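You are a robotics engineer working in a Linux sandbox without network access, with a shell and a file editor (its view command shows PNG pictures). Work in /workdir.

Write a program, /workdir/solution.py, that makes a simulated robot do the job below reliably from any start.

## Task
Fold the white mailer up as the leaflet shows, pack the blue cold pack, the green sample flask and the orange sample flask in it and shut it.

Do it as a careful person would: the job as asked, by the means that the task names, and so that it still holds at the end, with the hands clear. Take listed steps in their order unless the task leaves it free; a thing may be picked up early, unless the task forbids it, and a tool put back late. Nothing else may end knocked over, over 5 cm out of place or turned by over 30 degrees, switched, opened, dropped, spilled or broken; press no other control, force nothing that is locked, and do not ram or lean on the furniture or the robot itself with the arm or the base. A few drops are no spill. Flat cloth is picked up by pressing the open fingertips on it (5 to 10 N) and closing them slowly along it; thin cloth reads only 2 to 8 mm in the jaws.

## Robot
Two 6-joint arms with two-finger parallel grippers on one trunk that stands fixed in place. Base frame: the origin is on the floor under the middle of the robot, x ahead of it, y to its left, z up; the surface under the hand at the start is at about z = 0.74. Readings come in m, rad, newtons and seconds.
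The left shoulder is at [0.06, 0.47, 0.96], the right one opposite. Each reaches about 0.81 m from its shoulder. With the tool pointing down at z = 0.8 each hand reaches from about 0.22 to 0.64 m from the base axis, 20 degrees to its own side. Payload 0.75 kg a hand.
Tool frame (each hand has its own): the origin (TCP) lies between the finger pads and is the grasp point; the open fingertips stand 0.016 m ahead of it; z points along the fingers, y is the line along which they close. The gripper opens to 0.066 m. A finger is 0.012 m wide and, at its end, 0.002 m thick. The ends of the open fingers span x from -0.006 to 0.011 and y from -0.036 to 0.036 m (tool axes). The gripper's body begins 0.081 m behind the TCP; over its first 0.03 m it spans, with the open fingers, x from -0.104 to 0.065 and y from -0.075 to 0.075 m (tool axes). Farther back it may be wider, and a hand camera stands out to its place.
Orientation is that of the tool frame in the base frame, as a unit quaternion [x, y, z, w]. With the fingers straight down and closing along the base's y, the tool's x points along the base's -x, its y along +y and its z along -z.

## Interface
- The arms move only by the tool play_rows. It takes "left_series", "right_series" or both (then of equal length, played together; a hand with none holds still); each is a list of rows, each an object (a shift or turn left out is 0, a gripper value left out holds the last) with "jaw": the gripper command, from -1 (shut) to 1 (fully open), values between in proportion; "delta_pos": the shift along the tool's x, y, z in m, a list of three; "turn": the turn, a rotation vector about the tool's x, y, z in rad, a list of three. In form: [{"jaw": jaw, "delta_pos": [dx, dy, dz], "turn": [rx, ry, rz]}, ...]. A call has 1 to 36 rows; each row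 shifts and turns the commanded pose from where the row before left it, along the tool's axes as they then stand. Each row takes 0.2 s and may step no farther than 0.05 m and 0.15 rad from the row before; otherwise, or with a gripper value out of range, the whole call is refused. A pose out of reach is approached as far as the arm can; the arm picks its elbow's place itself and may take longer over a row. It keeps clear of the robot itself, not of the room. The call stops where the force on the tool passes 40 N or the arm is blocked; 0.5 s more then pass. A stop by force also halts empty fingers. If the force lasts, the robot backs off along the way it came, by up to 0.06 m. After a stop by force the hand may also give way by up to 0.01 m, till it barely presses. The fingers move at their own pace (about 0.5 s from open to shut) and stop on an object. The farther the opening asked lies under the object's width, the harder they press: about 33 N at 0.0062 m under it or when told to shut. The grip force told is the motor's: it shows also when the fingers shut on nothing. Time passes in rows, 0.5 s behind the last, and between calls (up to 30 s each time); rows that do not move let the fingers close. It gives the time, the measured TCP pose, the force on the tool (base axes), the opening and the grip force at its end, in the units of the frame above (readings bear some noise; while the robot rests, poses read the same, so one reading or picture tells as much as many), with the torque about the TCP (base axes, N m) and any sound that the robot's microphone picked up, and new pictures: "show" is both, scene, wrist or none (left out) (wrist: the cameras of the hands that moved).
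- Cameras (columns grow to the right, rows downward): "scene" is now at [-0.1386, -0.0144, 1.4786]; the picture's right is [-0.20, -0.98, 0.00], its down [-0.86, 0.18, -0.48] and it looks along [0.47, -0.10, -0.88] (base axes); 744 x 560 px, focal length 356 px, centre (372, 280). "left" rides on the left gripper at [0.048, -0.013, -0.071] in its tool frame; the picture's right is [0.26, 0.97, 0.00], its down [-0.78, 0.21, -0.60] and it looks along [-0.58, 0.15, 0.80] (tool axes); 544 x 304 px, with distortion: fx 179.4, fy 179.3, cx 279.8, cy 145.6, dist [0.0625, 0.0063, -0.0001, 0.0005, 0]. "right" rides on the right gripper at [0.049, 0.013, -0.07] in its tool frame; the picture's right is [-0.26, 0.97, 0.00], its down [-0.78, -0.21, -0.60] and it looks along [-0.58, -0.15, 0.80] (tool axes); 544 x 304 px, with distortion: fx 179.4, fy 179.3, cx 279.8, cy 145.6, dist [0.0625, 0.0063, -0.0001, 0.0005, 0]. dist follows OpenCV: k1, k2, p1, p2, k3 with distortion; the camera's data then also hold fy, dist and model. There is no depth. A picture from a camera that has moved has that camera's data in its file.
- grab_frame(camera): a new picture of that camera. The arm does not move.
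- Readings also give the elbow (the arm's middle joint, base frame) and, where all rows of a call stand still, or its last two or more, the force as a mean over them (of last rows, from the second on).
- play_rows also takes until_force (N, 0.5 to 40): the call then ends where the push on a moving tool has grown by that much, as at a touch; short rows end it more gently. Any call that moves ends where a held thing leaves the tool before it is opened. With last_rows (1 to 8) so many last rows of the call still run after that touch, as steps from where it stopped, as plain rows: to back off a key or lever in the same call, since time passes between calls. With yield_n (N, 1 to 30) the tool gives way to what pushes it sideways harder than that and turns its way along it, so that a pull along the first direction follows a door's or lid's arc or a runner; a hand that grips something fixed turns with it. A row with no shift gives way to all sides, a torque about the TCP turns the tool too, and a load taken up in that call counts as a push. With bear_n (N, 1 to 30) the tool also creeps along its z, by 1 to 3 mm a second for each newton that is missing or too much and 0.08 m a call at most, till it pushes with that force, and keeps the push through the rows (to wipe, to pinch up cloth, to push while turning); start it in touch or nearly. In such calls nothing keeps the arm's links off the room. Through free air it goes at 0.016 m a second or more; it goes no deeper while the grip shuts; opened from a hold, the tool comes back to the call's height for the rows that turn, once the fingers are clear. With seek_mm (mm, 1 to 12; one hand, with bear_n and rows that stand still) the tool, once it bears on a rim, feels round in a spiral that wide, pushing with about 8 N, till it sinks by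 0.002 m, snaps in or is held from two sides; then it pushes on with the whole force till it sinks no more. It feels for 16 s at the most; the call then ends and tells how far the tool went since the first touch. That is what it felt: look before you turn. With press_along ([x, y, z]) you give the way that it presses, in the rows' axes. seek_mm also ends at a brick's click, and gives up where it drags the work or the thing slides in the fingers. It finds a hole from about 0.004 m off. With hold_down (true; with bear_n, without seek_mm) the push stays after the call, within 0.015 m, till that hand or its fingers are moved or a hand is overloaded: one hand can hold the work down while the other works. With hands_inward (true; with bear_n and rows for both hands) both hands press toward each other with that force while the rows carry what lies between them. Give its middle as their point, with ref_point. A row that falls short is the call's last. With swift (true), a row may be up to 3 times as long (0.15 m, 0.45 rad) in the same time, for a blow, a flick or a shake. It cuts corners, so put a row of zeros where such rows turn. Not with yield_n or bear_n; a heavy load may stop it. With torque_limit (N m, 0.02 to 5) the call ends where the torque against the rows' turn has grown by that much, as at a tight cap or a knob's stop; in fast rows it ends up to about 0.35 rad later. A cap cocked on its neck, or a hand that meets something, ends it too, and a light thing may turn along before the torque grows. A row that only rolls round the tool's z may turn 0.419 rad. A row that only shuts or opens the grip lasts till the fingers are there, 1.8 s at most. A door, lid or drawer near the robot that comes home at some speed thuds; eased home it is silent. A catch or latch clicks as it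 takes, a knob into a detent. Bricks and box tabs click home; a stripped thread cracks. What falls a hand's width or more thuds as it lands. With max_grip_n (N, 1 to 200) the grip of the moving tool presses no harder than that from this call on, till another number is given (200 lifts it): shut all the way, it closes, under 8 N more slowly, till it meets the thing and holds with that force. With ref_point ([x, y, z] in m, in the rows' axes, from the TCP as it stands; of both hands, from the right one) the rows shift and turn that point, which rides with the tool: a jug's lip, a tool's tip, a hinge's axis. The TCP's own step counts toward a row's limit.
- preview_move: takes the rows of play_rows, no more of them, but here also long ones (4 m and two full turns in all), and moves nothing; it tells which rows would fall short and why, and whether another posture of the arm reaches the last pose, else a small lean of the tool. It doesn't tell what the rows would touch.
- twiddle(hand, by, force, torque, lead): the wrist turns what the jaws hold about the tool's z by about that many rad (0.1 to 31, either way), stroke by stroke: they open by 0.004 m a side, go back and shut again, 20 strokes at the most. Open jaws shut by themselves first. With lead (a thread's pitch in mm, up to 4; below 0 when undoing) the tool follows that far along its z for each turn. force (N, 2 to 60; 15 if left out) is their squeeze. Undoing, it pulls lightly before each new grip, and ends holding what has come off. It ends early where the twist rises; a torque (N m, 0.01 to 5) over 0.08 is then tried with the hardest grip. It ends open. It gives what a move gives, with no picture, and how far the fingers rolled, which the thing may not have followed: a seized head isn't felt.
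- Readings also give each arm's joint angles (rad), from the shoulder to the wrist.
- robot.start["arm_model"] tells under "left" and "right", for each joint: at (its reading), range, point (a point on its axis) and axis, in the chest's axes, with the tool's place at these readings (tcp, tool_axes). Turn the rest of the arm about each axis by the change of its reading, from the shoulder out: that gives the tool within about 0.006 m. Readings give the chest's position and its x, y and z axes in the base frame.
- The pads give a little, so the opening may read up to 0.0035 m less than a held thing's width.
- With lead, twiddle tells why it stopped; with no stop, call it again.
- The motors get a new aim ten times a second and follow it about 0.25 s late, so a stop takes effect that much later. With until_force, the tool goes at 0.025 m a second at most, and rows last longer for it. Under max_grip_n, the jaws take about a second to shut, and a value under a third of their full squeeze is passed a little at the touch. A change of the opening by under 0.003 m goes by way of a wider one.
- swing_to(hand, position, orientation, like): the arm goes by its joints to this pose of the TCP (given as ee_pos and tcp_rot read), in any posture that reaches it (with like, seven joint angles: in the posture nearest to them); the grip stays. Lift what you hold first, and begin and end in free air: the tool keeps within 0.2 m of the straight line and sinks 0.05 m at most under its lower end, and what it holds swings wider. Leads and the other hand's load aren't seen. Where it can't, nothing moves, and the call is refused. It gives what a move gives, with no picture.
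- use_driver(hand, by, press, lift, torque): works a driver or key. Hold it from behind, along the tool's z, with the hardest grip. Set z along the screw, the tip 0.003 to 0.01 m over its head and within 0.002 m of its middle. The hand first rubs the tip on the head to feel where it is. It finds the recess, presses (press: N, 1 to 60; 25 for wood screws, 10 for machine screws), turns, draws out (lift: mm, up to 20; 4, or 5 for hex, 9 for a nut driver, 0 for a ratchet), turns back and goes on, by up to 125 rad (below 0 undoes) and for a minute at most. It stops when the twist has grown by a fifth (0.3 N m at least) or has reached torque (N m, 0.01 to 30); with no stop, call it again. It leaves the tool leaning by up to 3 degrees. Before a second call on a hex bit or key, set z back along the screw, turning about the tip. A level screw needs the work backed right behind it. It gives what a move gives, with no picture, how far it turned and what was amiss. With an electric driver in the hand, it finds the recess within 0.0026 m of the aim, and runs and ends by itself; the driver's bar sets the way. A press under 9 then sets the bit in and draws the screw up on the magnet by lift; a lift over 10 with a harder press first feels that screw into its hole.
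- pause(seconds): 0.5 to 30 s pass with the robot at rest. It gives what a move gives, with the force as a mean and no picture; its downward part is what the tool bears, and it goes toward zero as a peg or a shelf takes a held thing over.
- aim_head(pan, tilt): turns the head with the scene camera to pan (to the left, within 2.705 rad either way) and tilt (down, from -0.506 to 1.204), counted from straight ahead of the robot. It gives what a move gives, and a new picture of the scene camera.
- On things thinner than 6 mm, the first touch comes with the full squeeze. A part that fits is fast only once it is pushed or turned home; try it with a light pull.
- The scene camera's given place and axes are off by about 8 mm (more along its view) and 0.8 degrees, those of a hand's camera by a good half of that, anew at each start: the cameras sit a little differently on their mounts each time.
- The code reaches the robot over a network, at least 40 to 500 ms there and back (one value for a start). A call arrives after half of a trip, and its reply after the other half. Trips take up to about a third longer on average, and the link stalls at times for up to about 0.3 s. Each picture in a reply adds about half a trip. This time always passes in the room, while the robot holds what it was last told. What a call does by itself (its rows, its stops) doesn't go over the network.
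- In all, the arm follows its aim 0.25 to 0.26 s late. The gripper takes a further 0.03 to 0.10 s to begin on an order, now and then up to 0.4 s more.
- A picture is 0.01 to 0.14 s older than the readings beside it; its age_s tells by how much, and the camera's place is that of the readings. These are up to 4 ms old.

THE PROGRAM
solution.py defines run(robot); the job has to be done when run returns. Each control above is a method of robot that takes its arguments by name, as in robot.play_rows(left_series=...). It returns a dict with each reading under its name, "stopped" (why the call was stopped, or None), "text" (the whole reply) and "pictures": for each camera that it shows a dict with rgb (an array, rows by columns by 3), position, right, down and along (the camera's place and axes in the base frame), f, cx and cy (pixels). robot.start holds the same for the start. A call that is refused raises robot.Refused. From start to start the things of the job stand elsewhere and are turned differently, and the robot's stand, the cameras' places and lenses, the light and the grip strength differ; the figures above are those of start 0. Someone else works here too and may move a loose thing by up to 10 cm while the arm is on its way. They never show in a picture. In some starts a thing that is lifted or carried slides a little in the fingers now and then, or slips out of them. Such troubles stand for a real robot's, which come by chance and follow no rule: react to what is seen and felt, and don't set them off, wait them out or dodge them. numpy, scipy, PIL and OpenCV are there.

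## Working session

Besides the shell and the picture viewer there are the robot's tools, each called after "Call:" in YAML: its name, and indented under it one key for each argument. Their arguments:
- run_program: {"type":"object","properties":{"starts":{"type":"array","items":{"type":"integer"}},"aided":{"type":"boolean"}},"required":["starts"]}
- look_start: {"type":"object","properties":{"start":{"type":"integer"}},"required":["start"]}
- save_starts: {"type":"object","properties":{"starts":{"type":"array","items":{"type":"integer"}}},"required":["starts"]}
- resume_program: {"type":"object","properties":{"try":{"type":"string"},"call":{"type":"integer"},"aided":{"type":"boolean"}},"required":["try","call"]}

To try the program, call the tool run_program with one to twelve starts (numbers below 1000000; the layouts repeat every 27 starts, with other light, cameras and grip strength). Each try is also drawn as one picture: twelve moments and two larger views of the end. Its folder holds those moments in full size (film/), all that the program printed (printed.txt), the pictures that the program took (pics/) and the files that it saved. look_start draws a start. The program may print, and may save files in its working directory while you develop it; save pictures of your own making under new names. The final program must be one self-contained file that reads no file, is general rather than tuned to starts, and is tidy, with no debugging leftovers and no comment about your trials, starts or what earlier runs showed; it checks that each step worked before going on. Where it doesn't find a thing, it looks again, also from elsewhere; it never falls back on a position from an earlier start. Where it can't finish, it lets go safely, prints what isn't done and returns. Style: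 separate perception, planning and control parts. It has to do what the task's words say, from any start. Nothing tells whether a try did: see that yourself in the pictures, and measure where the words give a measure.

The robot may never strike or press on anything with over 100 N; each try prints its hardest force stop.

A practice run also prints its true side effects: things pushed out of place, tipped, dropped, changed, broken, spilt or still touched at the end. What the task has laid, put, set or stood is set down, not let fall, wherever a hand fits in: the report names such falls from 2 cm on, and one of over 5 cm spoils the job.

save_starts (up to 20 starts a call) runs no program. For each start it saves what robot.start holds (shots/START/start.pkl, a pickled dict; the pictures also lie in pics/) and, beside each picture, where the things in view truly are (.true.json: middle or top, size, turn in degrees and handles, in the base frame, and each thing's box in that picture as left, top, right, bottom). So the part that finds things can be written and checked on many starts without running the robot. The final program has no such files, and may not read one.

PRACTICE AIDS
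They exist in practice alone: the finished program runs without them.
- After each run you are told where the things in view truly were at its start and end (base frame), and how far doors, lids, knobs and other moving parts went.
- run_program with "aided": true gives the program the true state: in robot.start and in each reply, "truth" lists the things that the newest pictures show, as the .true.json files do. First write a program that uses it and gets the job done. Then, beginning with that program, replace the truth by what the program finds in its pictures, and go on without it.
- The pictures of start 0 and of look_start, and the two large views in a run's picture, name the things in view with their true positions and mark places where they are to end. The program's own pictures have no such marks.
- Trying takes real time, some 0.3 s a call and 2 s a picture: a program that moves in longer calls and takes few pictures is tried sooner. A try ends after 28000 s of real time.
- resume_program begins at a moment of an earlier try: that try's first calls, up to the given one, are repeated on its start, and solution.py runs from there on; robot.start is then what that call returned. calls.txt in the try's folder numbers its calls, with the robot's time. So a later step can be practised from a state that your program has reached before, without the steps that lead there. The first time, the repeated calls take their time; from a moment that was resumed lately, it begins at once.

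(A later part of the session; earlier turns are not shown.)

```bash
cd /workdir; cat src/6_job.py
```

```text
# ----------------------------------------------------------------------------------------
# The job
# ----------------------------------------------------------------------------------------

FINISHED_WALL = {"outer": 90, "top": 89, "inner": 90, "front ear": 90, "back ear": 90}


def of_side(side, values):
    return {f"{side} {crease}": value for crease, value in values.items()}


class Bench:
    """What is known of the table, and the skills that all steps of the job share."""

    def __init__(self, robot):
        self.rig = Rig(robot)
        self.arms = self.rig.arms
        self.left, self.right = self.arms["left"], self.arms["right"]
        self.mailer, self.tracker, self.palettes = None, None, {}

    @property
    def place(self):
        return self.mailer.place

    def bodies(self):
        return self.left.parts() + self.right.parts()

    def expect(self, folds=(), place=None):
        self.mailer = self.mailer.with_folds(dict(folds)).at(self.place if place is None else place)

    def look(self, doubts=(), slack=6):
        """Find the mailer's place and the folds in doubt; search farther if it is not where it was expected."""
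        doubts, view = dict(doubts), self.rig.view("scene")
        seen, misfit = self.tracker.locate(view, self.bodies(), self.mailer, {"place": slack, **doubts})
        if misfit > 0.06:
            wide = {crease: 1.5 * doubt for crease, doubt in doubts.items()}
            rough = self.tracker.locate(view, self.bodies(), self.mailer, {"place": 45, **wide})[0]
            rough = self.tracker.locate(view, self.bodies(), rough, {"place": 15, **wide})[0]
            guess = self.mailer.with_folds({crease: rough.folds[crease] for crease in doubts}).at(rough.place)
            again = self.tracker.locate(view, self.bodies(), guess, doubts)
            seen, misfit = min((seen, misfit), again, key=lambda fit: fit[1])
        require(misfit < 0.3, "the mailer does not look as it should")
        self.expect({crease: seen.folds[crease] for crease in doubts}, seen.place)

    def space(self, arm, jaw):
        return Space(arm, self.right if arm is self.left else self.left, self.mailer, jaw)

    def travel(self, arm, pose, jaw=None, within=None):
        """Bring a hand to a pose through free air."""
        for q in self.space(arm, max(arm.width, jaw or 0)).route(pose):
            arm.swing(q, jaw)
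        arm.wait()
        self.rig.move(within)

    def rest(self, *arms):
        for arm in arms:
            if np.linalg.norm(gap(arm.goal, REST[arm.hand])) > 0.02:
                self.travel(arm, REST[arm.hand], OPEN)

    def views(self, arms):
        """Views of the table by camera: from the head, and then from elsewhere with the given free hands."""
        yield "scene", self.rig.view("scene")
        self.rest(*arms)
        yield "scene", self.rig.view("scene")
        for arm in arms:
            for pose in LOOKOUTS[arm.hand]:
                if self.space(arm, OPEN).room(pose) > Space.WANTED:
                    self.travel(arm, pose, OPEN)
                    yield arm.hand, self.rig.view(arm.hand)
            self.rest(arm)

    def find(self, item):
        """Where an item lies on the table."""
        for camera, view in self.views([arm for arm in self.arms.values() if not arm.holds]):
            place = spot_item(view, self.palettes[camera], item)
            if place is not None:
                return place
        raise Trouble(f"{item.name} is not to be seen")

    def confirm(self, arm, item, place, pose):
        """Look at an item from close above the pose meant for it. Gives its place or None, and if it is as expected."""
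        self.travel(arm, shifted(pose, 0.06 * Z + 0.03 * unit(pose[:3, 0] * [1, 1, 0])), OPEN)
        near = spot_item(self.rig.view(arm.hand), self.palettes[arm.hand], item)
        return near, near is not None and np.linalg.norm((near - place)[:2]) < 0.02

    def pinch(self, arm, what, thinnest=1.0, thickest=5.0, force=FULL_GRIP):
        arm.wait(2, SHUT)
        self.rig.act(max_grip_n=force)
        arm.holds = what
        self.check_grip(arm, thinnest, thickest)

    def check_grip(self, arm, thinnest=1.0, thickest=5.0):
        require(thinnest < arm.width < thickest, f"the {arm.hand} hand has no proper hold of {arm.holds}")

    def let_go(self, arm, back=0.06):
        """Ease off, open the jaws a little and draw the fingers back."""
        arm.bear(NONE).wait(1, min(arm.width + 25, OPEN))
        arm.holds, arm.pushing_point = None, TIP
        for way in (-arm.goal[:3, 2], Z):
            if arm.chain.joints(shifted(arm.goal, back * way), arm.goal_q)[1] < MM:
                arm.shift(back * way)
                break
        self.rig.act(max_grip_n=FULL_GRIP)

    def stand_clear(self):
        """Let go of everything, whatever state the hands are in, and bring them to rest."""
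        for arm in self.arms.values():
            arm.drop_rows()
        for step in (self.let_go, self.rest):
            for arm in self.arms.values():
                for _ in range(2):
                    try:
                        step(arm)
                        break
                    except Trouble:
                        arm.drop_rows()


class Job(Bench):
    """The steps of the job. Each takes the holds that it needs, so that it can be begun afresh."""

    def __init__(self, robot):
        super().__init__(robot)
        self.loose, self.handled, self.flicks = [], [], 0

    def steps(self):
        return [("find the flat mailer", self.survey),
                ("make room for the folding", self.make_room),
                ("fold up the back wall", self.fold_back),
                ("fold up the front wall", self.fold_front),
                ("fold the left wall over its ears", self.fold_left_wall),
                ("fold the right wall over its ears", self.fold_right_wall),
                *((f"pack {item.name}", lambda item=item: self.pack(item)) for item in ITEMS),
                ("fold the lid's wings", self.fold_wings),
                ("tuck the flap in and shut the lid", self.shut)]

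    def attempt(self, step):
        """Do a step, beginning afresh after trouble. Returns the last trouble if it never worked."""
        for tries in range(4):
            try:
                if tries and self.tracker:
                    self.look({crease: 20 for crease in self.loose}, slack=15)
                return step()
            except Trouble as trouble:
                complaint = trouble
                self.stand_clear()
        return complaint

    def run(self):
        steps = self.steps()
        for index, (_, step) in enumerate(steps):
            complaint = self.attempt(step)
            if complaint:
                print(f"Stopped, since {complaint}. Not done:", "; ".join(name for name, _ in steps[index:]))
                return
        print("The mailer is folded, packed and shut.")

    def survey(self):
        """Find the flat blank, and true up the arms and the scene camera against it."""
        rig, self.mailer, self.tracker = self.rig, None, None
        self.rest(self.left, self.right)
        sightings = (spot_blank(view) for _, view in self.views([self.right]))
        place = next((place for place, match in sightings if match > 0.45), None)
        require(place is not None, "the flat mailer is not to be seen")
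        self.rest(self.right)
        view = rig.view("scene")
        survey = Survey({hand: arm.chain for hand, arm in self.arms.items()}, rig.mounts, view.pose, place)
        survey.add("scene", None, *sight_on_blank(view, place, (6, 4, 3, 2, 2))[:2])
        for arm in self.arms.values():
            sights = []
            for pose in SURVEY_POSES[arm.hand]:
                self.travel(arm, pose)
                view = rig.view(arm.hand)
                view.pose, knowledge, count = sight_on_blank(view, survey.place, (25, 25, 16, 16, 10, 6, 4, 3, 3))
                if count > 70:
                    sights.append((count, Palette(view, Mailer(survey.place))))
                    survey.add(arm.hand, arm.q, view.pose, knowledge)
            require(len(sights) > 2, f"the {arm.hand} hand's camera does not find the flat mailer")
            self.palettes[arm.hand] = max(sights, key=lambda sight: sight[0])[1]
            self.rest(arm)
        rig.scene_pose, self.mailer = survey.scene_pose, Mailer(survey.place)
        view = rig.view("scene")
        self.palettes["scene"] = Palette(view, self.mailer)
        tracker = Tracker(view, self.bodies(), self.palettes["scene"], self.mailer)
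        seen, misfit = tracker.locate(view, self.bodies(), self.mailer, {})
        require(misfit < 0.05 and close_to(seen.place, self.place, 5, 2), "the flat mailer has been moved")
        self.tracker = tracker

    def drag(self, item, to, enough, place=None):
        """Draw an item along the table under two fingertips till enough(place) holds. Returns its place."""
        for _ in range(6):
            place = self.find(item) if place is None else place
            if enough(place):
                return place
            for arm in sorted(self.arms.values(), key=lambda arm: np.linalg.norm(place[:2] - arm.chain.shoulder[:2])):
                poses = self.space(arm, 28).drag(place[:2], np.array(to))
                if poses:
                    break
            require(poses, f"{item.name} lies out of reach")
            self.rest(self.right if arm is self.left else self.left)
            near, as_expected = self.confirm(arm, item, place, poses[0])
            if as_expected:
                first = shifted(poses[0], (near - place) * [1, 1, 0])
                arm.line(shifted(first, 8 * MM * Z), jaw=28)
                self.rig.move(within=4)
                self.rig.press(arm.line(first, 0.04).bear(-4 * Z), 8)
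                arm.line(poses[1], 0.08).bear(NONE).shift(0.06 * Z)
                self.rig.act()
            place = None if as_expected else near
            self.rest(arm)
        raise Trouble(f"{item.name} would not be drawn aside")

    def make_room(self):
        for item in ITEMS:
            self.drag(item, PARKING[item], lambda place: np.linalg.norm(place[:2] - PARKING[item]) < 0.015
                      or not in_the_way(item, place, self.mailer))

    def bring_blank(self):
        """The right hand draws the flat blank into place, and stays on it to hold it down."""
        right = self.right
        self.look()
        self.travel(right, over(self.place, 15, -20, 60, 90), OPEN)
        self.look()
        right.line(over(self.place, 15, -20, 15, 90)).line(over(self.place, 15, -20, 3, 90), 0.05)
        self.rig.press(right.bear(-8 * Z, rows=2), 10)
        for _ in range(4):
            if close_to(self.place, BACK_PLACE, 15, 5):
                break
            right.line(moved(self.place, BACK_PLACE) @ right.goal, 0.06)
            self.rig.act()
            self.expect(place=(self.place + 3 * np.array(BACK_PLACE)) / 4)
            self.look(slack=15)
        self.rig.press(right, 17)
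        self.look()

    def feel_table(self, pose, force):
        """Set the left hand's outer fingertip down on the table. Returns the height that it reads there."""
        left = self.left
        left.line(shifted(pose, 6 * MM * Z))
        self.rig.move(within=3)
        left.pushing_point = fingertip(1)
        self.rig.press(left.line(pose, 0.04).bear(-4 * Z), force, 2.5)
        return (carry(left.pose, fingertip(1))[2] - TABLE) / MM

    def flick_left_end(self, lift):
        """Lift the blank's left end by friction and lower it again: its crease then leaves a gap under it."""
        left, place, inward = self.left, self.place, axis(self.place, -Y)
        self.travel(left, at_left_end(place, 0, 6.5, 40), OPEN)
        floor = self.feel_table(at_left_end(place, 0, 6.5, 0), 9)
        left.line(at_left_end(place, 0, 0, floor), 0.04, push=left.push + 7 * inward)
        self.rig.act()
        for start, end in ((0, lift), (lift, lift / 4)):
            for fold in between(start, end, int(abs(end - start) / 4) + 1):
                left.line(at_left_end(place, fold, 0, floor), push=5 * turn(np.cross(inward, Z), -fold) @ inward)
            self.rig.act()
        left.line(at_left_end(place, fold, 2.5, floor), push=NONE, rows=3)
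        left.line(at_left_end(place, fold, 10.5, floor), 0.05)
        self.rig.act()

    def take_handle(self):
        """Get a finger under the blank's left end and pinch it."""
        left = self.left
        if left.holds == "the blank's end":
            return
        flat = self.mailer.folds["left outer"] + self.mailer.folds["left top"] + self.mailer.folds["left inner"] < 15
        if flat:
            self.bring_blank()
            self.flicks += 1
            self.flick_left_end(8 + 4 * self.flicks)
            self.look()
        else:
            self.travel(left, under_left_end(self.place, 265, 50, 28), OPEN)
        place, inward = self.place, axis(self.place, -Y)
        floor = self.feel_table(under_left_end(place, 257, 0, 28), 8)
        for pose, push in ((under_left_end(place, 246, floor, 28), left.push + 3 * inward),
                           (under_left_end(place, 243, 12, 36), 2 * inward), (handle_grip(place, 42), inward)):
            left.line(pose, 0.04, push=push)
            self.rig.act()
        left.pushing_point, self.loose = TIP, list(HANDLE_FOLDS)
        require(left.miss() < 7 * MM, "the finger did not get under the blank's end")
        self.pinch(left.wait(1, 33).bear(NONE), "the blank's end")
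        self.expect(HANDLE_FOLDS)
        if flat:
            self.let_go(self.right, 0.08)
        left.line(handle_grip(place))

    def slide_by_handle(self, to):
        self.left.line(shifted(handle_grip(to), 4 * MM * Z), 0.08, push=NONE).line(handle_grip(to))
        self.rig.act()
        self.check_grip(self.left)
        self.expect(place=to)
        self.look(dict.fromkeys(HANDLE_FOLDS, 10), slack=10)
        require(close_to(self.place, to, 25, 9), "the blank has slipped in the fingers")

    def fold_back(self):
        left, right = self.left, self.right
        self.take_handle()
        self.slide_by_handle(BACK_PLACE)
        fold = self.mailer.folds["back"]
        if fold < 15:
            fold = 15
            self.travel(right, shifted(under_lid(self.place, fold, 110), 0.04 * Z), SHUT)
            left.line(tipped(BACK_PLACE, -134, -16) @ handle_grip(BACK_PLACE), 0.08)
            self.rig.act()
            self.check_grip(left)
            right.line(under_lid(self.place, fold, 60)).line(under_lid(self.place, fold))
            self.rig.move()
        else:
            fold = min(fold - 10, 85)
            self.travel(right, under_lid(self.place, fold, 70), SHUT)
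            right.line(under_lid(self.place, fold))
            self.rig.move()
        left.line(handle_grip(BACK_PLACE), 0.08, push=-5 * Z)
        self.rig.act()
        self.loose = [*HANDLE_FOLDS, "back", "lid"]
        self.expect({"back": 50})
< truncated lines 319-398 >
...[side], *stroke)
            self.travel(arm, start, SHUT)
            self.rig.follow(arm, strokes)
            self.expect({f"{side} {'back' if stroke[0] > 0 else 'front'} ear": 75})

    def check_ears(self, side):
        ears = of_side(side, {"front ear": 25, "back ear": 25})
        self.look({**ears, "back": 6, f"{side} inner": 12})
        require(min(self.mailer.folds[ear] for ear in ears) > 40, f"a {side} ear is not folded in")

    def is_rolled(self, side):
        return self.mailer.folds[f"{side} top"] + self.mailer.folds[f"{side} inner"] > 75

    def roll_wall(self, side):
        """Roll a raised side wall over its ears and down. A finger that catches on its crease is lifted."""
        arm, sign = self.arms[side], SIDES[side]
        rolling = wall_strokes(self.place, sign, WALL_ROLLING_AGAIN if self.is_rolled(side) else WALL_ROLLING)
        if self.is_rolled(side):
            self.travel(arm, *rolling[0][0])
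        for stroke in rolling + wall_strokes(self.place, sign, WALL_LOWERING):
            self.rig.follow(arm, [stroke], 0.06)
            for _ in range(3):
                if arm.goal[2, 3] > TABLE + 0.085 and arm.miss() > 10 * MM:
                    arm.shift(4 * MM * Z)
                    self.rig.act()
            require(arm.miss() < 18 * MM, f"the {side} wall does not roll over")
        self.expect(of_side(side, {"outer": 90, "top": 75, "inner": 85, "front ear": 90, "back ear": 90}))
        self.look({"back": 4})

    def lock_wall(self, side):
        """Squeeze a rolled wall shut and draw its inner panel down till the tabs click into the floor."""
        arm, sign, rig = self.arms[side], SIDES[side], self.rig
        rig.follow(arm, wall_strokes(self.place, sign, WALL_SEATING), 0.05)
        clicks, stroke = rig.clicks, 22 * MM * Z
        arm.wait(4, SHUT)
        rig.act(max_grip_n=5)
        for squeeze in (10, 13, 16):
            if arm.width > 11.5:
                # The tabs have stuck on the floor short of their slots: lift them a little.
                arm.wait(1, SHUT).shift(stroke, speed=0.02)
                rig.act(max_grip_n=squeeze)
                arm.wait(1, SHUT).shift(-stroke, speed=0.015)
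                rig.act(max_grip_n=4)
        for squeeze in (4, 6, 3):
            if rig.clicks == clicks:
                arm.wait(2, 18).shift(stroke, speed=0.04)
                rig.act()
                arm.wait(4, SHUT).shift(-stroke, speed=0.015)
                rig.act(max_grip_n=squeeze)
        arm.wait(2, 45).shift(0.09 * Z)
        rig.act(max_grip_n=FULL_GRIP)
        self.expect(of_side(side, FINISHED_WALL))
        self.check_wall(side)
        for v in (89.5, 87):
            ridge = over(self.place, -5, sign * v, 77, 180)
            arm.line(shifted(ridge, 23 * MM * Z), jaw=SHUT).line(shifted(ridge, 9 * MM * Z), 0.05)
            rig.move(within=2)
            rig.press(arm.line(ridge, 0.03), 24)
            arm.bear(NONE).shift(0.03 * Z)
        rig.act()
        self.check_wall(side)

    def check_wall(self, side):
        self.look(of_side(side, {"outer": 12, "top": 12, "inner": 12}))
        require(self.mailer.folds[f"{side} outer"] > 78, f"the {side} wall has sprung back")
        self.expect(of_side(side, FINISHED_WALL))

    def fold_left_wall(self):
        self.take_front()
        self.loose = ["front", "back", *of_side("left", FINISHED_WALL)]
        if self.is_rolled("left"):
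            self.slide_by_front(LEFT_WALL_PLACE)
        else:
            self.raise_left_wall()
        self.roll_wall("left")
        self.lock_wall("left")

    def raise_left_wall(self):
        """Fold the ears in and raise the wall; the front wall leans out meanwhile to lift its ear clear."""
        left, right = self.left, self.right
        if self.mailer.folds["left outer"] < 30:
            self.slide_by_front(FRONT_PLACE)
            self.fold_ears("left")
            self.travel(left, *wall_strokes(self.place, 1, WALL_APPROACH)[0][0])
            self.check_ears("left")
            raising = wall_strokes(self.place, 1, WALL_APPROACH[1:] + WALL_RAISING + WALL_RAISED["left"])
        else:
            raising = wall_strokes(self.place, 1, WALL_RAISING[1:] + WALL_RAISED["left"])
            self.travel(left, *raising[0][0])
        upright = right.goal
        right.line(about(spot(self.place, -59, 0, 1.5), axis(self.place, Y), -11) @ upright, rows=3)
        self.rig.follow(left, raising)
        right.line(upright, rows=3)
        self.rig.act()
        self.expect(of_side("left", {"outer": 68, "top": 4, "inner": 22}))
        self.look(of_side("left", {"outer": 12, "top": 6, "inner": 15}))
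        require(self.mailer.folds["left outer"] > 50, "the left wall did not rise")
        self.slide_by_front(LEFT_WALL_PLACE, left)
        self.rig.follow(left, back_righting(self.place))
        self.expect({"back": 88})
        self.look({"back": 5, "left outer": 12})

    def slide_by_front(self, to, *along):
        """Slide the mailer by its front wall, while the other hand may go along with it."""
        right, push = self.right, self.right.push
        for _ in range(2):
            if close_to(self.place, to, 20, 6):
                return
            motion = moved(self.place, to)
            right.bear(0.4 * push)
            for arm in (right, *along):
                arm.wait(1 - len(arm.rows)).line(motion @ arm.goal, 0.06)
            right.bear(push)
            self.rig.act()
            self.check_grip(right)
            self.expect(place=to)
            self.look(slack=12)

    def take_wall(self, side):
        """Grip a finished side wall from above."""
        arm = self.arms[side]
        if arm.holds != f"the {side} wall":
            self.travel(arm, wall_grip(self.place, SIDES[side], 105), 40)
            self.look()
            arm.line(wall_grip(self.place, SIDES[side], 95)).line(wall_grip(self.place, SIDES[side]), 0.08)
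            self.rig.move(within=3)
            self.pinch(arm, f"the {side} wall", 5, 14, force=20)

    def slide_by_wall(self, side, to, push=NONE):
        arm, grip = self.arms[side], wall_grip(to, SIDES[side])
        arm.shift(3 * MM * Z, push=NONE).line(shifted(grip, 3 * MM * Z), 0.09).line(grip, push=push)
        self.rig.act()
        self.check_grip(arm, 5, 14)
        self.expect(place=to)
        self.look(slack=10)
        require(close_to(self.place, to, 20, 8), "the box has slipped in the fingers")

    def fold_right_wall(self):
        left, right = self.left, self.right
        self.take_wall("left")
        self.loose = list(of_side("right", FINISHED_WALL))
        if right.holds:
            self.let_go(right)
            self.travel(right, shifted(right.goal, 0.03 * Z - 0.1 * Y))
        if self.is_rolled("right"):
            self.slide_by_wall("left", RIGHT_WALL_PLACE, -5 * Z)
        else:
            self.raise_right_wall()
        self.roll_wall("right")
        self.lock_wall("right")
        self.expect({"front": 84, "back": 86.5})
        self.let_go(left, 0.07)
        self.rest(left)

    def raise_right_wall(self):
        """Fold the ears in and raise the wall; the left hand tips the box to let the fingers under it."""
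        left, right = self.left, self.right
        if self.mailer.folds["right outer"] < 30:
            self.slide_by_wall("left", RIGHT_EARS_PLACE, -5 * Z)
            self.fold_ears("right")
            self.travel(right, *wall_strokes(RIGHT_WALL_PLACE, -1, WALL_APPROACH)[0][0])
            self.slide_by_wall("left", RIGHT_WALL_PLACE)
            self.check_ears("right")
            level = left.goal
            left.line(about(spot(RIGHT_WALL_PLACE, 0, 95, 0), axis(RIGHT_WALL_PLACE, X), -8) @ level, rows=3)
            self.rig.act()
            self.rig.follow(right, wall_strokes(self.place, -1, WALL_APPROACH[1:]), 0.1)
            left.line(level, push=-5 * Z, rows=4)
            raising = wall_strokes(self.place, -1, WALL_RAISING + WALL_RAISED["right"])
        else:
            self.slide_by_wall("left", RIGHT_WALL_PLACE, -5 * Z)
            raising = wall_strokes(self.place, -1, WALL_RAISING[1:] + WALL_RAISED["right"])
            self.travel(right, *raising[0][0])
        self.rig.follow(right, raising)
        self.expect(of_side("right", {"outer": 82, "top": 3, "inner": 3}))
        self.look(of_side("right", {"outer": 12, "top": 12, "inner": 12}))
        require(self.mailer.folds["right outer"] > 60, "the right wall did not rise")

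    def bring_box(self, to):
        self.look()
        if not close_to(self.place, to, 20, 8):
            self.take_wall("right")
            self.slide_by_wall("right", to)
            self.let_go(self.right, 0.08)

    def pack(self, item):
        box_place, v, base = BERTHS[item]
        self.loose = ["lid"]
        self.bring_box(box_place)
        if item in self.handled and self.is_packed(item):
            return
        self.pick_up(item)
        try:
            self.set_in(item, v, base)
        except Trouble:
            self.put_down(item)
            raise
        require(self.is_packed(item), f"{item.name} is not in the box")

    def pick_up(self, item):
        right, near = self.right, None
        for _ in range(4):
            place = self.drag(item, PICKING[item], lambda place: self.space(right, OPEN).grasp(place) is not None, near)
            heading = self.space(right, OPEN).grasp(place)
            near, as_expected = self.confirm(right, item, place, hand_pose([*place[:2], TABLE + 18 * MM], heading))
            if as_expected:
                break
        require(as_expected, f"{item.name} is not where it seemed to be")
        grip = hand_pose([*near[:2], TABLE + 5 * MM], heading + wrap(near[2] - heading, 180))
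        right.line(shifted(grip, 23 * MM * Z))
        self.rig.move(within=2)
        right.line(grip, 0.06)
        self.rig.act()
        self.handled.append(item)
        self.pinch(right, item, item.width / MM - 6, item.width / MM + 4, force=15)

    def set_in(self, item, v, base):
        """Carry the held item low to the box, lift it over the wall and lower it till it lies."""
        right, width = self.right, item.width / MM
        self.look()
        beside = np.copysign(165, carry(inverse(self.mailer.pose()), right.tip)[1])
        right.shift(0.036 * Z, speed=0.05)
        self.travel(right, over(self.place, -12, beside, 42, 180))
        self.check_grip(right, width - 6, width + 4)
        self.look()
        right.line(over(self.place, -12, beside, 104, 180), 0.1).line(over(self.place, -2, v, 104, 180), 0.1)
        self.rig.move(within=2)
        self.check_grip(right, width - 6, width + 4)
        self.rig.lower(right, over(self.place, 1, v, base + 3, 180))
        self.check_grip(right, width - 6, width + 4)
        require(right.tip[2] < TABLE + 50 * MM, f"{item.name} does not go into the box")
        right.wait(2, width + 6).line(over(self.place, 1, v, 110, 180), 0.1)
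        right.holds = None
        self.rig.act(max_grip_n=FULL_GRIP)

    def put_down(self, item):
        """Lay an item that is still in the fingers back on the table."""
        right = self.right
        right.drop_rows()
        if right.width > item.width / MM / 2:
            down = hand_pose([*PICKING[item], TABLE + 4 * MM], 130)
            self.travel(right, shifted(down, 0.06 * Z))
            self.rig.lower(right, down)

    def is_packed(self, item):
        self.travel(self.right, over(self.place, -5, 20, 125, 180), OPEN)
        return shows_in_box(self.rig.view("right"), self.palettes["right"], item, self.mailer)

    def fold_wings(self):
        """Each wing is creased flat against the lid while the other hand holds the lid."""
        left, right = self.left, self.right
        self.loose = ["lid", "left wing", "right wing"]
        self.bring_box(LID_PLACE)
        grip = beside_lid(self.mailer, -1, 1.5, 70, SHUT, 60, 45)
        self.travel(right, shifted(grip, -0.085 * grip[:3, 2]), 50)
        self.look({"lid": 4})
        self.rig.follow(right, [[(beside_lid(self.mailer, -1, 1.5, 70, SHUT, 60, 45), 50)]], 0.1)
        self.pinch(right, "the lid", 1, 10)
        for side, sign in SIDES.items():
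            arm = self.arms[side]
            if arm.holds:
                self.let_go(arm, 0.09)
            self.travel(arm, shifted(beside_lid(self.mailer, sign, *WING_SWEEP[0][0]), 0.02 * Z), SHUT)
            self.look({"lid": 3})
            self.rig.follow(arm, wing_strokes(self.mailer, sign, WING_SWEEP))
            self.rig.follow(arm, wing_strokes(self.mailer, sign, WING_CREASE), 0.04)
            arm.holds = f"the {side} wing"
            self.expect({f"{side} wing": 172})
            self.check_grip(arm, 4.5, 12)
        for side in ("right", "left"):
            arm = self.arms[side]
            self.rig.follow(arm, wing_strokes(self.mailer, SIDES[side], WING_RELEASE), 0.06)
            arm.holds = None
            self.expect({f"{side} wing": 100})
            arm.shift(0.04 * SIDES[side] * Y)
            self.rig.move()

    def shut(self):
        left, right = self.left, self.right
        self.loose = ["lid", "flap"]
        self.travel(left, on_left_wall(self.place, 110), OPEN)
        self.look({"lid": 4, "flap": 6})
        left.line(on_left_wall(self.place, 86), 0.05)
        self.rig.move(within=2)
        self.rig.press(left.line(on_left_wall(self.place, 77), 0.03).bear(-8 * Z), 18)
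        self.crease_flap()
        tuck, shut = tucking(self.mailer)
        self.travel(right, shifted(tuck[0][0][0], 0.03 * Z), OPEN)
        self.rig.follow(right, tuck, 0.06, rows=2)
        left.bear(NONE).shift(0.05 * Z + 0.04 * Y)
        self.expect({"lid": 91, "flap": 88, "left wing": 92, "right wing": 92})
        self.rig.follow(right, shut, 0.06, rows=2)
        self.rig.press(right, 12)
        right.bear(NONE).shift(0.06 * Z, speed=0.03)
        self.rig.act()
        self.rest(left, right)
        self.look({"lid": 15, "flap": 15})
        require(self.mailer.folds["lid"] > 84, "the lid does not stay shut")

    def crease_flap(self):
        right, mailer = self.right, self.mailer
        first = mailer.folds["flap"]
        self.travel(right, shifted(flap_grip(mailer, first), axis(self.place, -0.13 * Y)), 50)
        self.rig.follow(right, [[(flap_grip(mailer, first), 50)]], 0.15)
        self.pinch(right, "the flap")
        for start, end in itertools.pairwise(np.linspace(first, 112, 4)):
            for fold in between(start, end, 4):
                right.line(flap_grip(mailer, fold), push=axis(self.place, X) * np.interp(fold, (0, 20, 110), (0, 1.2, 3)))
            self.rig.act()
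        for fold in between(112, 58, 4):
            right.line(flap_grip(mailer, fold), push=NONE)
        self.rig.act()
        self.check_grip(right)
        right.wait(1, 30).line(flap_grip(mailer, 58, 85))
        right.holds = None
        self.rig.act()
        self.expect({"flap": 58})
        self.look({"lid": 3, "flap": 5})


def run(robot):
    Job(robot).run()
```

```bash
cd /workdir; sed -n 315,402p src/6_job.py
```

```text
        left.line(handle_grip(BACK_PLACE), 0.08, push=-5 * Z)
        self.rig.act()
        self.loose = [*HANDLE_FOLDS, "back", "lid"]
        self.expect({"back": 50})
        sweep = [[(under_lid(self.place, fold), SHUT) for fold in between(start, end, 6)]
                 for start, end in itertools.pairwise(np.linspace(fold, 100, 4))]
        self.rig.follow(right, sweep, 0.15)
        self.expect({"back": 93, "lid": 7})
        self.look({"back": 12, "lid": 8}, slack=10)
        require(self.mailer.folds["back"] > 70, "the back wall did not rise")
        self.overbend_back()
        self.expect({"back": 90, "lid": -5, "left back ear": -30, "right back ear": -30})
        self.look({"back": 10, "lid": 4, "left back ear": 8, "right back ear": 8}, slack=12)
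        require(self.mailer.folds["back"] > 76, "the back wall does not stay up")

    def overbend_back(self):
        """Press the back wall far down over the floor, since its crease springs back by a third."""
        right, place = self.right, self.place
        self.rig.follow(right, [[(on_back_wall(place, fold), SHUT) for fold in (115, 128, 142)]], 0.15)
        for _ in range(10):
            more = np.clip(0.85 * (25 - right.force[2]), -12, 16) * right.goal[:3, 2]
            right.bear(right.push + more, rows=2).wait(2)
            self.rig.act()
            if right.tip[2] < TABLE + 25 * MM:
                break
        right.bear(NONE, rows=2)
        self.rig.follow(right, [[(on_back_wall(place, fold), SHUT) for fold in (128, 110, 90, 75)]], 0.15)

    def fold_front(self):
        left, right = self.left, self.right
        if self.mailer.folds["front"] > 25:
            return self.take_front()
        self.take_handle()
        self.travel(right, over(self.place, 40, -240, 190, 60), OPEN)
        self.slide_by_handle(FRONT_PLACE)
        place = self.place
        above, *way_in = way_to_front(place)
        self.travel(right, over(place, -80, -170, 200, 90, 20), OPEN)
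        left.line(tipped(FRONT_PLACE, 59, 25) @ handle_grip(FRONT_PLACE), 0.08)
        self.rig.follow(right, [[(above, OPEN)]], 0.15)
        self.check_grip(left)
        self.rig.follow(right, [[(pose, OPEN) for pose in way_in]], 0.15)
        self.loose = [*HANDLE_FOLDS, "back", "front"]
        self.pinch(right.wait(1, 33), "the front wall")
        for start, end in itertools.pairwise([(30, 25), (45, 18), (65, 10), (92, 0)]):
            for fold, tip in between(start, end, 4):
                right.line(front_grip(place, fold, tip))
                left.line(tipped(FRONT_PLACE, 59, tip) @ handle_grip(FRONT_PLACE))
                keep_in_step(left, right)
            self.rig.act()
        self.expect({"front": 90})
        left.bear(-4 * Z)
        self.rig.act()
        right.wait(1, SHUT).line(front_grip(place, 92, lean=20), rows=6)
        self.rig.act(max_grip_n=4)
        self.pinch(right, "the front wall")
        self.let_go(left, 0.045)
        self.settle_front()

    def settle_front(self, slack=10):
        self.right.bear(-8 * Z, rows=2)
        self.rig.act()
        self.expect({"front": 90})
        self.look({"front": 5, "back": 6, "left inner": 15}, slack)
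        self.check_grip(self.right)
        require(self.mailer.folds["front"] > 78, "the front wall does not stand")

    def take_front(self):
        """Pinch the front wall, which has sprung back, and hold it upright again."""
        right = self.right
        if right.holds == "the front wall":
            return
        self.look({"front": 20})
        grip = sprung_front_grip(self.place, self.mailer.folds["front"])
        self.travel(right, shifted(grip, -0.06 * grip[:3, 2]), OPEN)
        self.rig.follow(right, [[(grip, OPEN)], [(grip, 24)]], 0.08, rows=2)
        right.line(shifted(grip, (front_grip(self.place, 92, lean=20) - grip)[2, 3] * Z), jaw=SHUT, rows=4)
        self.pinch(right, "the front wall")
        self.settle_front(slack=20)

    def fold_ears(self, side):
        arm = self.arms[side]
        for stroke in EAR_STROKES[side]:
            start, strokes = ear_stroke(self.place, SIDES[side], *stroke)
            self.travel(arm, start, SHUT)
            self.rig.follow(arm, strokes)
            self.expect({f"{side} {'back' if stroke[0] > 0 else 'front'} ear": 75})
```

```bash
cd /workdir; cat src/5_plan.py
```

```text
# ----------------------------------------------------------------------------------------
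# Planning
# ----------------------------------------------------------------------------------------

REST = {"left": hand_pose([0.32, 0.20, 0.96], -30), "right": hand_pose([0.36, -0.45, 0.95], 10)}

# Poses from which the hands' cameras see the flat blank in widely different postures.
SURVEY_POSES = {
    "left": [hand_pose([0.33, -0.13, 0.86], 0, 40, -30), hand_pose([0.33, -0.02, 0.84], -20, 30, -100),
             hand_pose([0.38, 0.00, 0.87], -90), hand_pose([0.41, 0.03, 0.87], 180, 35, -20),
             hand_pose([0.50, -0.04, 0.85], 180, 30, -80)],
    "right": [hand_pose([0.42, -0.28, 0.85], -130, 35, 60), hand_pose([0.41, -0.38, 0.86], 20, 20, 80),
              hand_pose([0.32, -0.12, 0.86], 50, 10, -100), hand_pose([0.40, -0.36, 0.84], 110, 15, -60),
              hand_pose([0.50, -0.20, 0.86], 170, 5, 30)]}

# Poses from which the hands' cameras overlook the table.
LOOKOUTS = {"left": [hand_pose([0.36, 0.10, 0.95], -20), hand_pose([0.52, 0.08, 0.93], -90, 10, -40),
                     hand_pose([0.34, 0.05, 0.90], -140)],
            "right": [hand_pose([0.42, -0.50, 0.93], 10), hand_pose([0.54, -0.38, 0.93], 90, 10, 10),
                      hand_pose([0.32, -0.45, 0.90], 130)]}

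# Where the mailer has to lie for each part of the work to be within the hands' reach.
BACK_PLACE = (0.305, -0.215, 0)
FRONT_PLACE = (0.362, -0.18, 0)
LEFT_WALL_PLACE = (0.305, -0.125, 0)
RIGHT_EARS_PLACE = (0.345, -0.07, 18)
RIGHT_WALL_PLACE = (0.345, -0.06, 3)
PACKING_PLACE = (0.34, -0.28, 0)
LID_PLACE = (0.36, -0.08, 0)

# Where each item is out of the folding's way, and where the right hand can pick it up.
PARKING = {COLD_PACK: (0.415, 0.115), GREEN_FLASK: (0.52, 0.05), ORANGE_FLASK: (0.47, -0.46)}
PICKING = {COLD_PACK: (0.38, -0.02), GREEN_FLASK: (0.38, -0.02), ORANGE_FLASK: (0.47, -0.42)}

# Where the box stands while an item goes in, and the item's v and the height of its underside there.
BERTHS = {COLD_PACK: (PACKING_PLACE, 24, 3), GREEN_FLASK: (PACKING_PLACE, -31, 3), ORANGE_FLASK: (LID_PLACE, 20, 20)}


def spot(place, u, v, w):
    """A point given in mm in the mailer's frame."""
    return carry(on_table(place), np.array([u, v, w]) * MM)


def axis(place, way):
    return turn(Z, place[2]) @ way


def over(place, u, v, w, heading=0, lean=0, toward=0, point=TIP):
    """A hand's pose, with its point and its bearings given in the mailer's frame."""
    return hand_pose(spot(place, u, v, w), place[2] + heading, lean, place[2] + toward, point)


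def on_panel(mailer, panel, position, fingers, jaws, point=TIP):
    """A hand's pose, with its point (mm) and the ways of its fingers and jaws given as in the flat blank."""
    z = unit(fingers)
    y = unit(jaws - z * (jaws @ z))
    rotation = np.stack([np.cross(y, z), y, z], 1)
    return mailer.pose(panel) @ frame(np.array(position) * MM - rotation @ point, rotation)


def moved(place, to):
    """The motion that takes the mailer from one place to another."""
    return on_table(to) @ inverse(on_table(place))


def tipped(place, u, degrees):
    """The motion that tips the mailer about a line across it; its far end rises if degrees are negative."""
    return about(spot(place, u, 0, 0), axis(place, Y), degrees)


# The blank's left end serves as a handle until the front wall stands.

HANDLE_FOLDS = {"left outer": 7, "left top": 14, "left inner": 35}


def at_left_end(place, fold, beyond, w):
    """The outer fingertip against the blank's left end, which it lifts by friction."""
    point = Mailer(place, {"left outer": fold}).point(0, 248.5 + beyond, w, "left outer")
    return hand_pose(point, place[2], 10, place[2] - 90, fingertip(1))


def under_left_end(place, v, w, lean):
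    return over(place, 0, v, w, 0, lean, -90, fingertip(1))


def handle_grip(place, fold=50):
    bent = Mailer(place, {"left top": fold / 2, "left inner": fold / 2})
    return hand_pose(bent.point(0, 223, 1.5, "left inner"), place[2], 90 - fold, place[2] - 90)


def under_lid(place, fold, aside=0):
    """Shut fingers that sweep the back wall up from under the lid."""
    slant = np.interp(fold, (20, 60, 85, 105), (-10, 10, 35, 55))
    radius, v = np.interp(fold, (60, 85, 105), (225, 190, 130)), np.interp(fold, (60, 120), (-50, -20))
    mailer = Mailer(place, {"back": fold})
    jaws = mailer.pose("back")[:3, :3].T @ axis(place, -X)
    return on_panel(mailer, "back", (59 + radius, v - aside, -6), np.r_[0, cos_sin(slant)], jaws)


def on_back_wall(place, fold):
    """Shut fingers that bend the back wall past upright, so that it stays up."""
    point = Mailer(place, {"back": fold}).point(125, -15, -2, "back")
    return hand_pose(point, place[2] + 90, np.interp(fold, (110, 142), (45, 17)), place[2] + 180)


def front_grip(place, fold, tip=0, lean=0):
    """A pinch on the front wall, with the mailer tipped back by tip."""
    pinch = on_panel(Mailer(place, {"front": fold}), "front", (-101, -58, 1.5), np.r_[cos_sin(lean), 0], -Z)
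    return tipped(place, 59, tip) @ pinch


def sprung_front_grip(place, fold):
    """The pinch on the upright front wall, set down to where that spot is when the wall has sprung back."""
    cos, sin = cos_sin(fold)
    return shifted(front_grip(place, 92, lean=20), axis(place, 42 * MM * np.array([-cos, 0, sin - 1])))


def way_to_front(place):
    """Open jaws pass behind the robot's plate and around the front wall of the tipped mailer."""
    grip = front_grip(place, 30, 25)
    lower = carry(grip, fingertip(1))
    v = carry(inverse(on_table(place)), lower)[1] / MM
    return [shifted(grip, spot(place, u, v, w) - lower) for u, w in ((-135, 130), (-125, 68), (-100, 62))] + [grip]


# An ear is pushed in by shut fingers. A stroke gives its wall (-1 front, 1 back), the ear's folds at the
# halts and on the way back, the way out as v and w, and then, by the ear's fold, the fingertips' height
# and the hand's heading, lean and toward as for the left side.
FRONT_EAR = (-1, (-35, 90, 158), (122, 83), (60, 40), [(60, 28, -90, 32, -90), (140, 28, -90, 38, -90)])
EAR_STROKES = {
    "left": [FRONT_EAR,
             (1, (-55, 20, 98), (62,), (60, 40), [(0, 27, -95, 49, -96), (50, 27, -95, 49, -90)]),
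             (1, (25, 100, 152), (120,), (10, 65), [(55, 42, -158, 34, -42), (100, 30, -158, 34, -42)])],
    "right": [(1, (-50, 20, 100, 160), (124, 85), (60, 40),
               [(-50, 29, -95, 53, -97), (20, 29, -94, 54, -96), (55, 29, -89, 54, -93),
                (100, 37, -82, 54, -90), (130, 37, -62, 52, -72), (158, 37, -48, 54, -63)]),
              FRONT_EAR]}


def ear_stroke(place, sign, wall, halts, way_back, way_out, holds):
    """The pose from which to begin pushing an ear in, and the strokes that do it and come back out."""
    def at(fold, radius=43, aside=(0, 0)):
        folds, *columns = np.transpose(holds)
        w, heading, lean, toward = (np.interp(fold, folds, column) for column in columns)
        cos, sin = cos_sin(fold)
        u, v = 59 - radius * sin + 5 * cos, 90 + radius * cos + 5 * sin
        return over(place, wall * u, sign * (v + aside[0]), w + aside[1], sign * heading, lean, sign * toward)

    strokes = [[at(halts[0])]]
    strokes += [[at(fold) for fold in between(a, b, (b - a) // 14 + 1)] for a, b in zip(halts, halts[1:])]
    strokes.append([at(fold, 48) for fold in way_back] + [at(way_back[-1], 48, way_out)])
    return at(halts[0], aside=(60, 40)), [[(pose, SHUT) for pose in stroke] for stroke in strokes]


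# A side wall is raised and rolled over by the fingertip that ends up inside the box. A step gives that fingertip's v and w,
# the hand's lean inward, the jaws' opening and the hand's heading as for the right side.
WALL_APPROACH = [[(275, 130, 44, 0, 90)], [(275, 15, 48, 0, 90)], [(228, 15, 48, 0, 90)]]
WALL_RAISING = [[(215, 36, 46, 0, 90)], [(185, 52, 44, 0, 95)], [(160, 54, 42, 0, 100)],
                [(141, 55, 40, 0, 110)], [(123, 67, 36, 0, 130)]]
WALL_RAISED = {"left": [[(127, 95, 32, 0, 155)]], "right": [[(106, 74, 32, 0, 145)]]}
WALL_ROLLING = [[(108, 94, 25, 0, 165), (94, 91, 22, 30, 170)], [(80, 89, 20, 34, 175)], [(72, 81, 18, 36, 180)],
                [(62, 68, 15, 42, 180)]]
WALL_ROLLING_AGAIN = [[(95, 120, 30, 66, 180)], [(95, 84, 30, 66, 180)], [(62, 80, 26, 66, 180)], [(52, 58, 16, 58, 180)]]
WALL_LOWERING = [[(50, 44, 8, 50, 180)], [(54, 20, 0, 46, 180)]]
WALL_SEATING = [[(68, 26, 0, 40, 180)], [(74, 32, -4, 50, 180)], [(70, 15, -3, 62, 180)]]


def wall_strokes(place, sign, strokes):
    return [[(over(place, -10, sign * v, w, -sign * heading, lean, -sign * 90, fingertip(sign, jaw)), jaw)
             for v, w, lean, jaw, heading in stroke] for stroke in strokes]


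def back_righting(place):
    """One finger draws the back wall upright while the other keeps the left wall up."""
    strokes = [[(30, 152, 92, 45, 0), (100, 152, 100, 48, 66)], [(100, 110, 112, 50, 66)], [(53, 110, 112, 50, 66)],
               [(44, 110, 112, 50, 66)], [(66, 112, 112, 50, 66), (66, 156, 98, 45, 66)], [(0, 156, 92, 42, 0)]]
    return [[(over(place, u, v, w, -90, lean, -90, fingertip(1, jaw)), jaw) for u, v, w, lean, jaw in stroke]
            for stroke in strokes] + wall_strokes(place, 1, [[(128, 86, 30, 0, 155)]])


def wall_grip(place, sign, w=48):
    """A grip from above on a finished side wall."""
    return over(place, -12, sign * 89.5, w, 180)


def on_left_wall(place, w):
    """Both open fingertips on top of the left wall, with the hand clear of the lid's swing."""
    return over(place, -5, 90, w, 90, 35, -90, TIP - 4 * MM * X)


# A wing is swept round by one finger and creased between both. A step gives that fingertip's way
# ahead of the lid and its v, and the jaws' opening.
WING_SWEEP = [[(-30, 185, 0), (-30, 130, 0)], [(0, 130, 0), (24, 121, 10)], [(39, 107, 40), (45, 88, 66)],
              [(43, 66, 66), (35, 48, 66)]]
WING_CREASE = [[(24, 44, 46), (12, 44, 22), (1.5, 44, 0)], [(1.5, 44, 0)] * 3]
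WING_RELEASE = [[(22, 44, 44), (40, 55, 66), (45, 90, 66), (45, 150, 66)]]


def beside_lid(mailer, sign, ahead, v, jaw, height=50, lean=56):
    cos, sin = cos_sin(lean)
    return on_panel(mailer, "lid", (134 + height, sign * v, 1.5 + ahead), (-cos, -sign * sin, 0), -sign * Z,
                    fingertip(-sign, jaw))


def wing_strokes(mailer, sign, strokes):
    return [[(beside_lid(mailer, sign, *step), step[2]) for step in stroke] for stroke in strokes]


def flap_grip(mailer, fold, radius=33):
    cos, sin = cos_sin(10)
    return on_panel(mailer.with_folds({"flap": fold}), "flap", (249 + radius, -25, 1.5), (-cos, sin, 0), Z)


def tucking(mailer):
    """Strokes in which one finger keeps the flap bent as the other swings the lid down, and then shuts it."""
    def tilted(tilt, flap=0):
        return mailer.with_folds({"back": 87, "lid": tilt + 3, "flap": flap})

    def on_lid(tilt, radius, off):
        return tilted(tilt).point(134 + radius, -30, 1.5 - off, "lid")

    def on_flap(tilt, flap, radius):
        return tilted(tilt, flap).point(249 + radius, -30, -0.5, "flap")

    def jaws(lean):
        return axis(mailer.place, np.insert(cos_sin(lean), 1, 0)) * OPENING

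    def span(front, rear):
        way = axis(-mailer.place, rear - front)
        pose = hand_pose((front + rear) / 2, mailer.place[2] + 90, bearing(way[::2]), mailer.place[2])
        return [(pose, np.linalg.norm(way) / MM)]

    first = mailer.folds["back"] + mailer.folds["lid"] - 90, mailer.folds["flap"], 0
    leading = [span(on_flap(tilt, flap, 50), on_flap(tilt, flap, 50) + jaws(lean))
               for tilt, flap, lean in (first, (12, 68, -5), (28, 78, -8))]
    bending = [span(on_flap(tilt, flap, 48), on_lid(tilt, radius, 1))
               for tilt, flap, radius in ((40, 90, 83), (46, 106, 82), (56, 108, 82), (68, 108, 82))]
    letting, *shutting = [span(on_lid(tilt, radius, 2) - jaws(lean), on_lid(tilt, radius, 2))
                          for tilt, radius, lean in ((70, 84, 25), (80, 92, -8), (90, 92, -8))]
    return leading + bending + [letting], shutting


def surface(parts):
    """Points all over convex parts."""
    shares = np.linspace(0.2, 0.8, 4)[:, None, None]
    pairs = np.array([pair for part in parts for pair in itertools.combinations(part, 2)])
    return np.vstack([*parts, *(shares * pairs[:, 0] + (1 - shares) * pairs[:, 1])])


class Space:
    """The room that is left to one hand among the table, the robot, the mailer and the other hand."""

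    WANTED, AMPLE = 0.025, 0.04

    def __init__(self, arm, other, mailer, jaw):
        load = [block((-46, 54), (-28, 28), (-6, 14))] if arm.holds in ITEMS else []
        self.arm, self.mailer, self.body = arm, mailer, surface(hand_parts(np.eye(4), jaw) + load)
        self.other = spatial.cKDTree(surface(other.parts()))
        corners = {panel: mailer.corners(panel) for panel in PANELS} if mailer else {}
        self.bounds = {panel: (at.min(0) - self.AMPLE, at.max(0) + self.AMPLE) for panel, at in corners.items()}

    def room(self, pose):
        """How far the hand at a pose is from the mailer, the robot's plate and the other arm, if not amply."""
        points = carry(pose, self.body)
        least, most = points.min(0), points.max(0)
        rooms = [self.AMPLE, np.maximum(points[:, 0] - PLATE[-1, 0], points[:, 2] - PLATE[-1, 2]).min(),
                 self.other.query(points[::5], distance_upper_bound=0.06)[0].min() - 0.015]
        rooms += [self.mailer.distance(panel, points).min() for panel, (low, high) in self.bounds.items()
                  if (least < high).all() and (most > low).all()]
        return min(rooms)

    def _rooms(self, pose):
        """The room beside the hand, and that beyond an item's height under it."""
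        return np.array([self.room(pose), carry(pose, self.body)[:, 2].min() - TABLE - 0.01])

    def _lack(self, start, end, ends, too_much=np.inf):
        """By how much the room falls short on a swing. It need only grow with the way from the route's ends."""
        worst, path = 0, np.linspace(start, end, int(abs(end - start).max() / 0.05) + 3)
        for q in itertools.chain(path[2::3], path[1::3], path[::3]):
            pose = self.arm.chain.true_pose(q)
            wanted = np.min([rooms - 4 * MM + 0.1 * np.linalg.norm(pose[:3, 3] - at) for at, rooms in ends], 0)
            worst = max(worst, *(np.minimum(wanted, self.WANTED) - self._rooms(pose)))
            if worst >= too_much:
                break
        return worst

    def route(self, pose):
        """The joint angles by way of which the hand swings to a pose: the shortest way with room enough."""
        chain, side = self.arm.chain, SIDES[self.arm.hand] * Y
        start, end = self.arm.goal_q, chain.posture(pose)
        require(end is not None, f"the {self.arm.hand} hand cannot reach {pose[:3, 3].round(3)}")

        def ways_out(q):
            here = chain.true_pose(q)
            shifts = (-0.07 * here[:3, 2], 0.07 * Z, 0.09 * side + 0.03 * Z, 0.03 * Z - 0.05 * X, 0.15 * Z,
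                      0.12 * Z - 0.08 * X, 0.16 * side + 0.12 * Z)
            tries = [chain.joints(shifted(here, by), q) for by in shifts]
            return [q] + [out for out, miss in tries if miss < MM and out[4] > 0.2]

        def length(way):
            return np.linalg.norm(np.diff(way, axis=0) * [1, 1, 0.7, 0.3, 0.4, 0.2], axis=1).sum()

        ends = [(at[:3, 3], self._rooms(at)) for at in (self.arm.goal, pose)]
        middles = [[], [chain.posture(REST[self.arm.hand])], [chain.posture(shifted(REST[self.arm.hand], 0.09 * Z))]]
        ways = [[start, out, *middle, back, end] for out, middle, back
                in itertools.product(ways_out(start), middles, ways_out(end))]
        ways.sort(key=length)
        for allowed in np.array([1, 6, 12, 18, 24, np.inf]) * MM:
            clear = {}
            for way in ways:
                legs = {(id(a), id(b)): (a, b) for a, b in zip(way, way[1:]) if a is not b}
                for key, leg in legs.items():
                    if key not in clear and all(clear.get(other, True) for other in legs):
                        clear[key] = self._lack(*leg, ends, allowed) < allowed
                if all(clear.get(key) for key in legs):
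                    return [b for _, b in legs.values()]

    def grasp(self, place):
        """The heading with which the hand best comes down over an item, or None if it cannot."""
        def merit(heading):
            poses = [hand_pose([*place[:2], TABLE + w * MM], heading) for w in (5, 50, 100)]
            if any(self.arm.chain.posture(pose) is None for pose in poses) or min(map(self.room, poses)) < 0.015:
                return -np.inf
            return -abs(wrap(heading - 130))

        heading = max((place[2], place[2] + 180), key=merit)
        return heading if np.isfinite(merit(heading)) and place[0] > PLATE[-1, 0] + 0.1 else None

    def drag(self, start, end):
        """The poses in which two fingertips on an item begin and end drawing it toward end, or None."""
        shoulder = self.arm.chain.shoulder[:2]
        away = bearing(start - shoulder)

        def at(position, twist):
            reach = np.linalg.norm(position - shoulder)
            lean = np.interp(reach, (0.55, 0.60, 0.64, 0.67, 0.70, 0.725), (0, 10, 20, 30, 40, 48))
            lean = lean * cos_sin(away) - [np.interp(position[0], (0.2, 0.3), (35, 0)), 0]
            return hand_pose([*position, TABLE + 18 * MM], away + twist, np.linalg.norm(lean), bearing(lean))

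        for share in (1, 0.7, 0.4):
            ways = []
            for twist in (0, 45, -45, 90, -90, 135, -135):
                poses = [at(position, twist) for position in (start, start + share * (end - start))]
                if all(self.arm.chain.posture(pose) is not None for pose in poses):
                    room = min(self.room(shifted(pose, lift * Z)) for pose in poses for lift in (0, 0.04))
                    ways.append((min(room, 0.03) - abs(twist) * MM / 20, poses))
            if ways:
                return max(ways, key=lambda way: way[0])[1]
        return None


def in_the_way(item, place, mailer):
    """Whether an item lies where the blank or a hand has to pass during the folding."""
    points = surface(item.bodies(place))
    blanks = [Mailer(passing) for passing in np.linspace(mailer.place, BACK_PLACE, 3)]
    if min(blank.distance(panel, points).min() for blank in blanks for panel in PANELS) < 0.02:
        return True
    lanes = [(FRONT_PLACE, (-65, 0), (65, 255)), (FRONT_PLACE, (-70, 250), (22, 320)), (BACK_PLACE, (235, -260), (315, 0))]
    for origin, low, high in lanes:
        local = carry(inverse(on_table(origin)), points)[:, :2] / MM
        if ((local > low) & (local < high)).all(1).any():
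            return True
    return False
```

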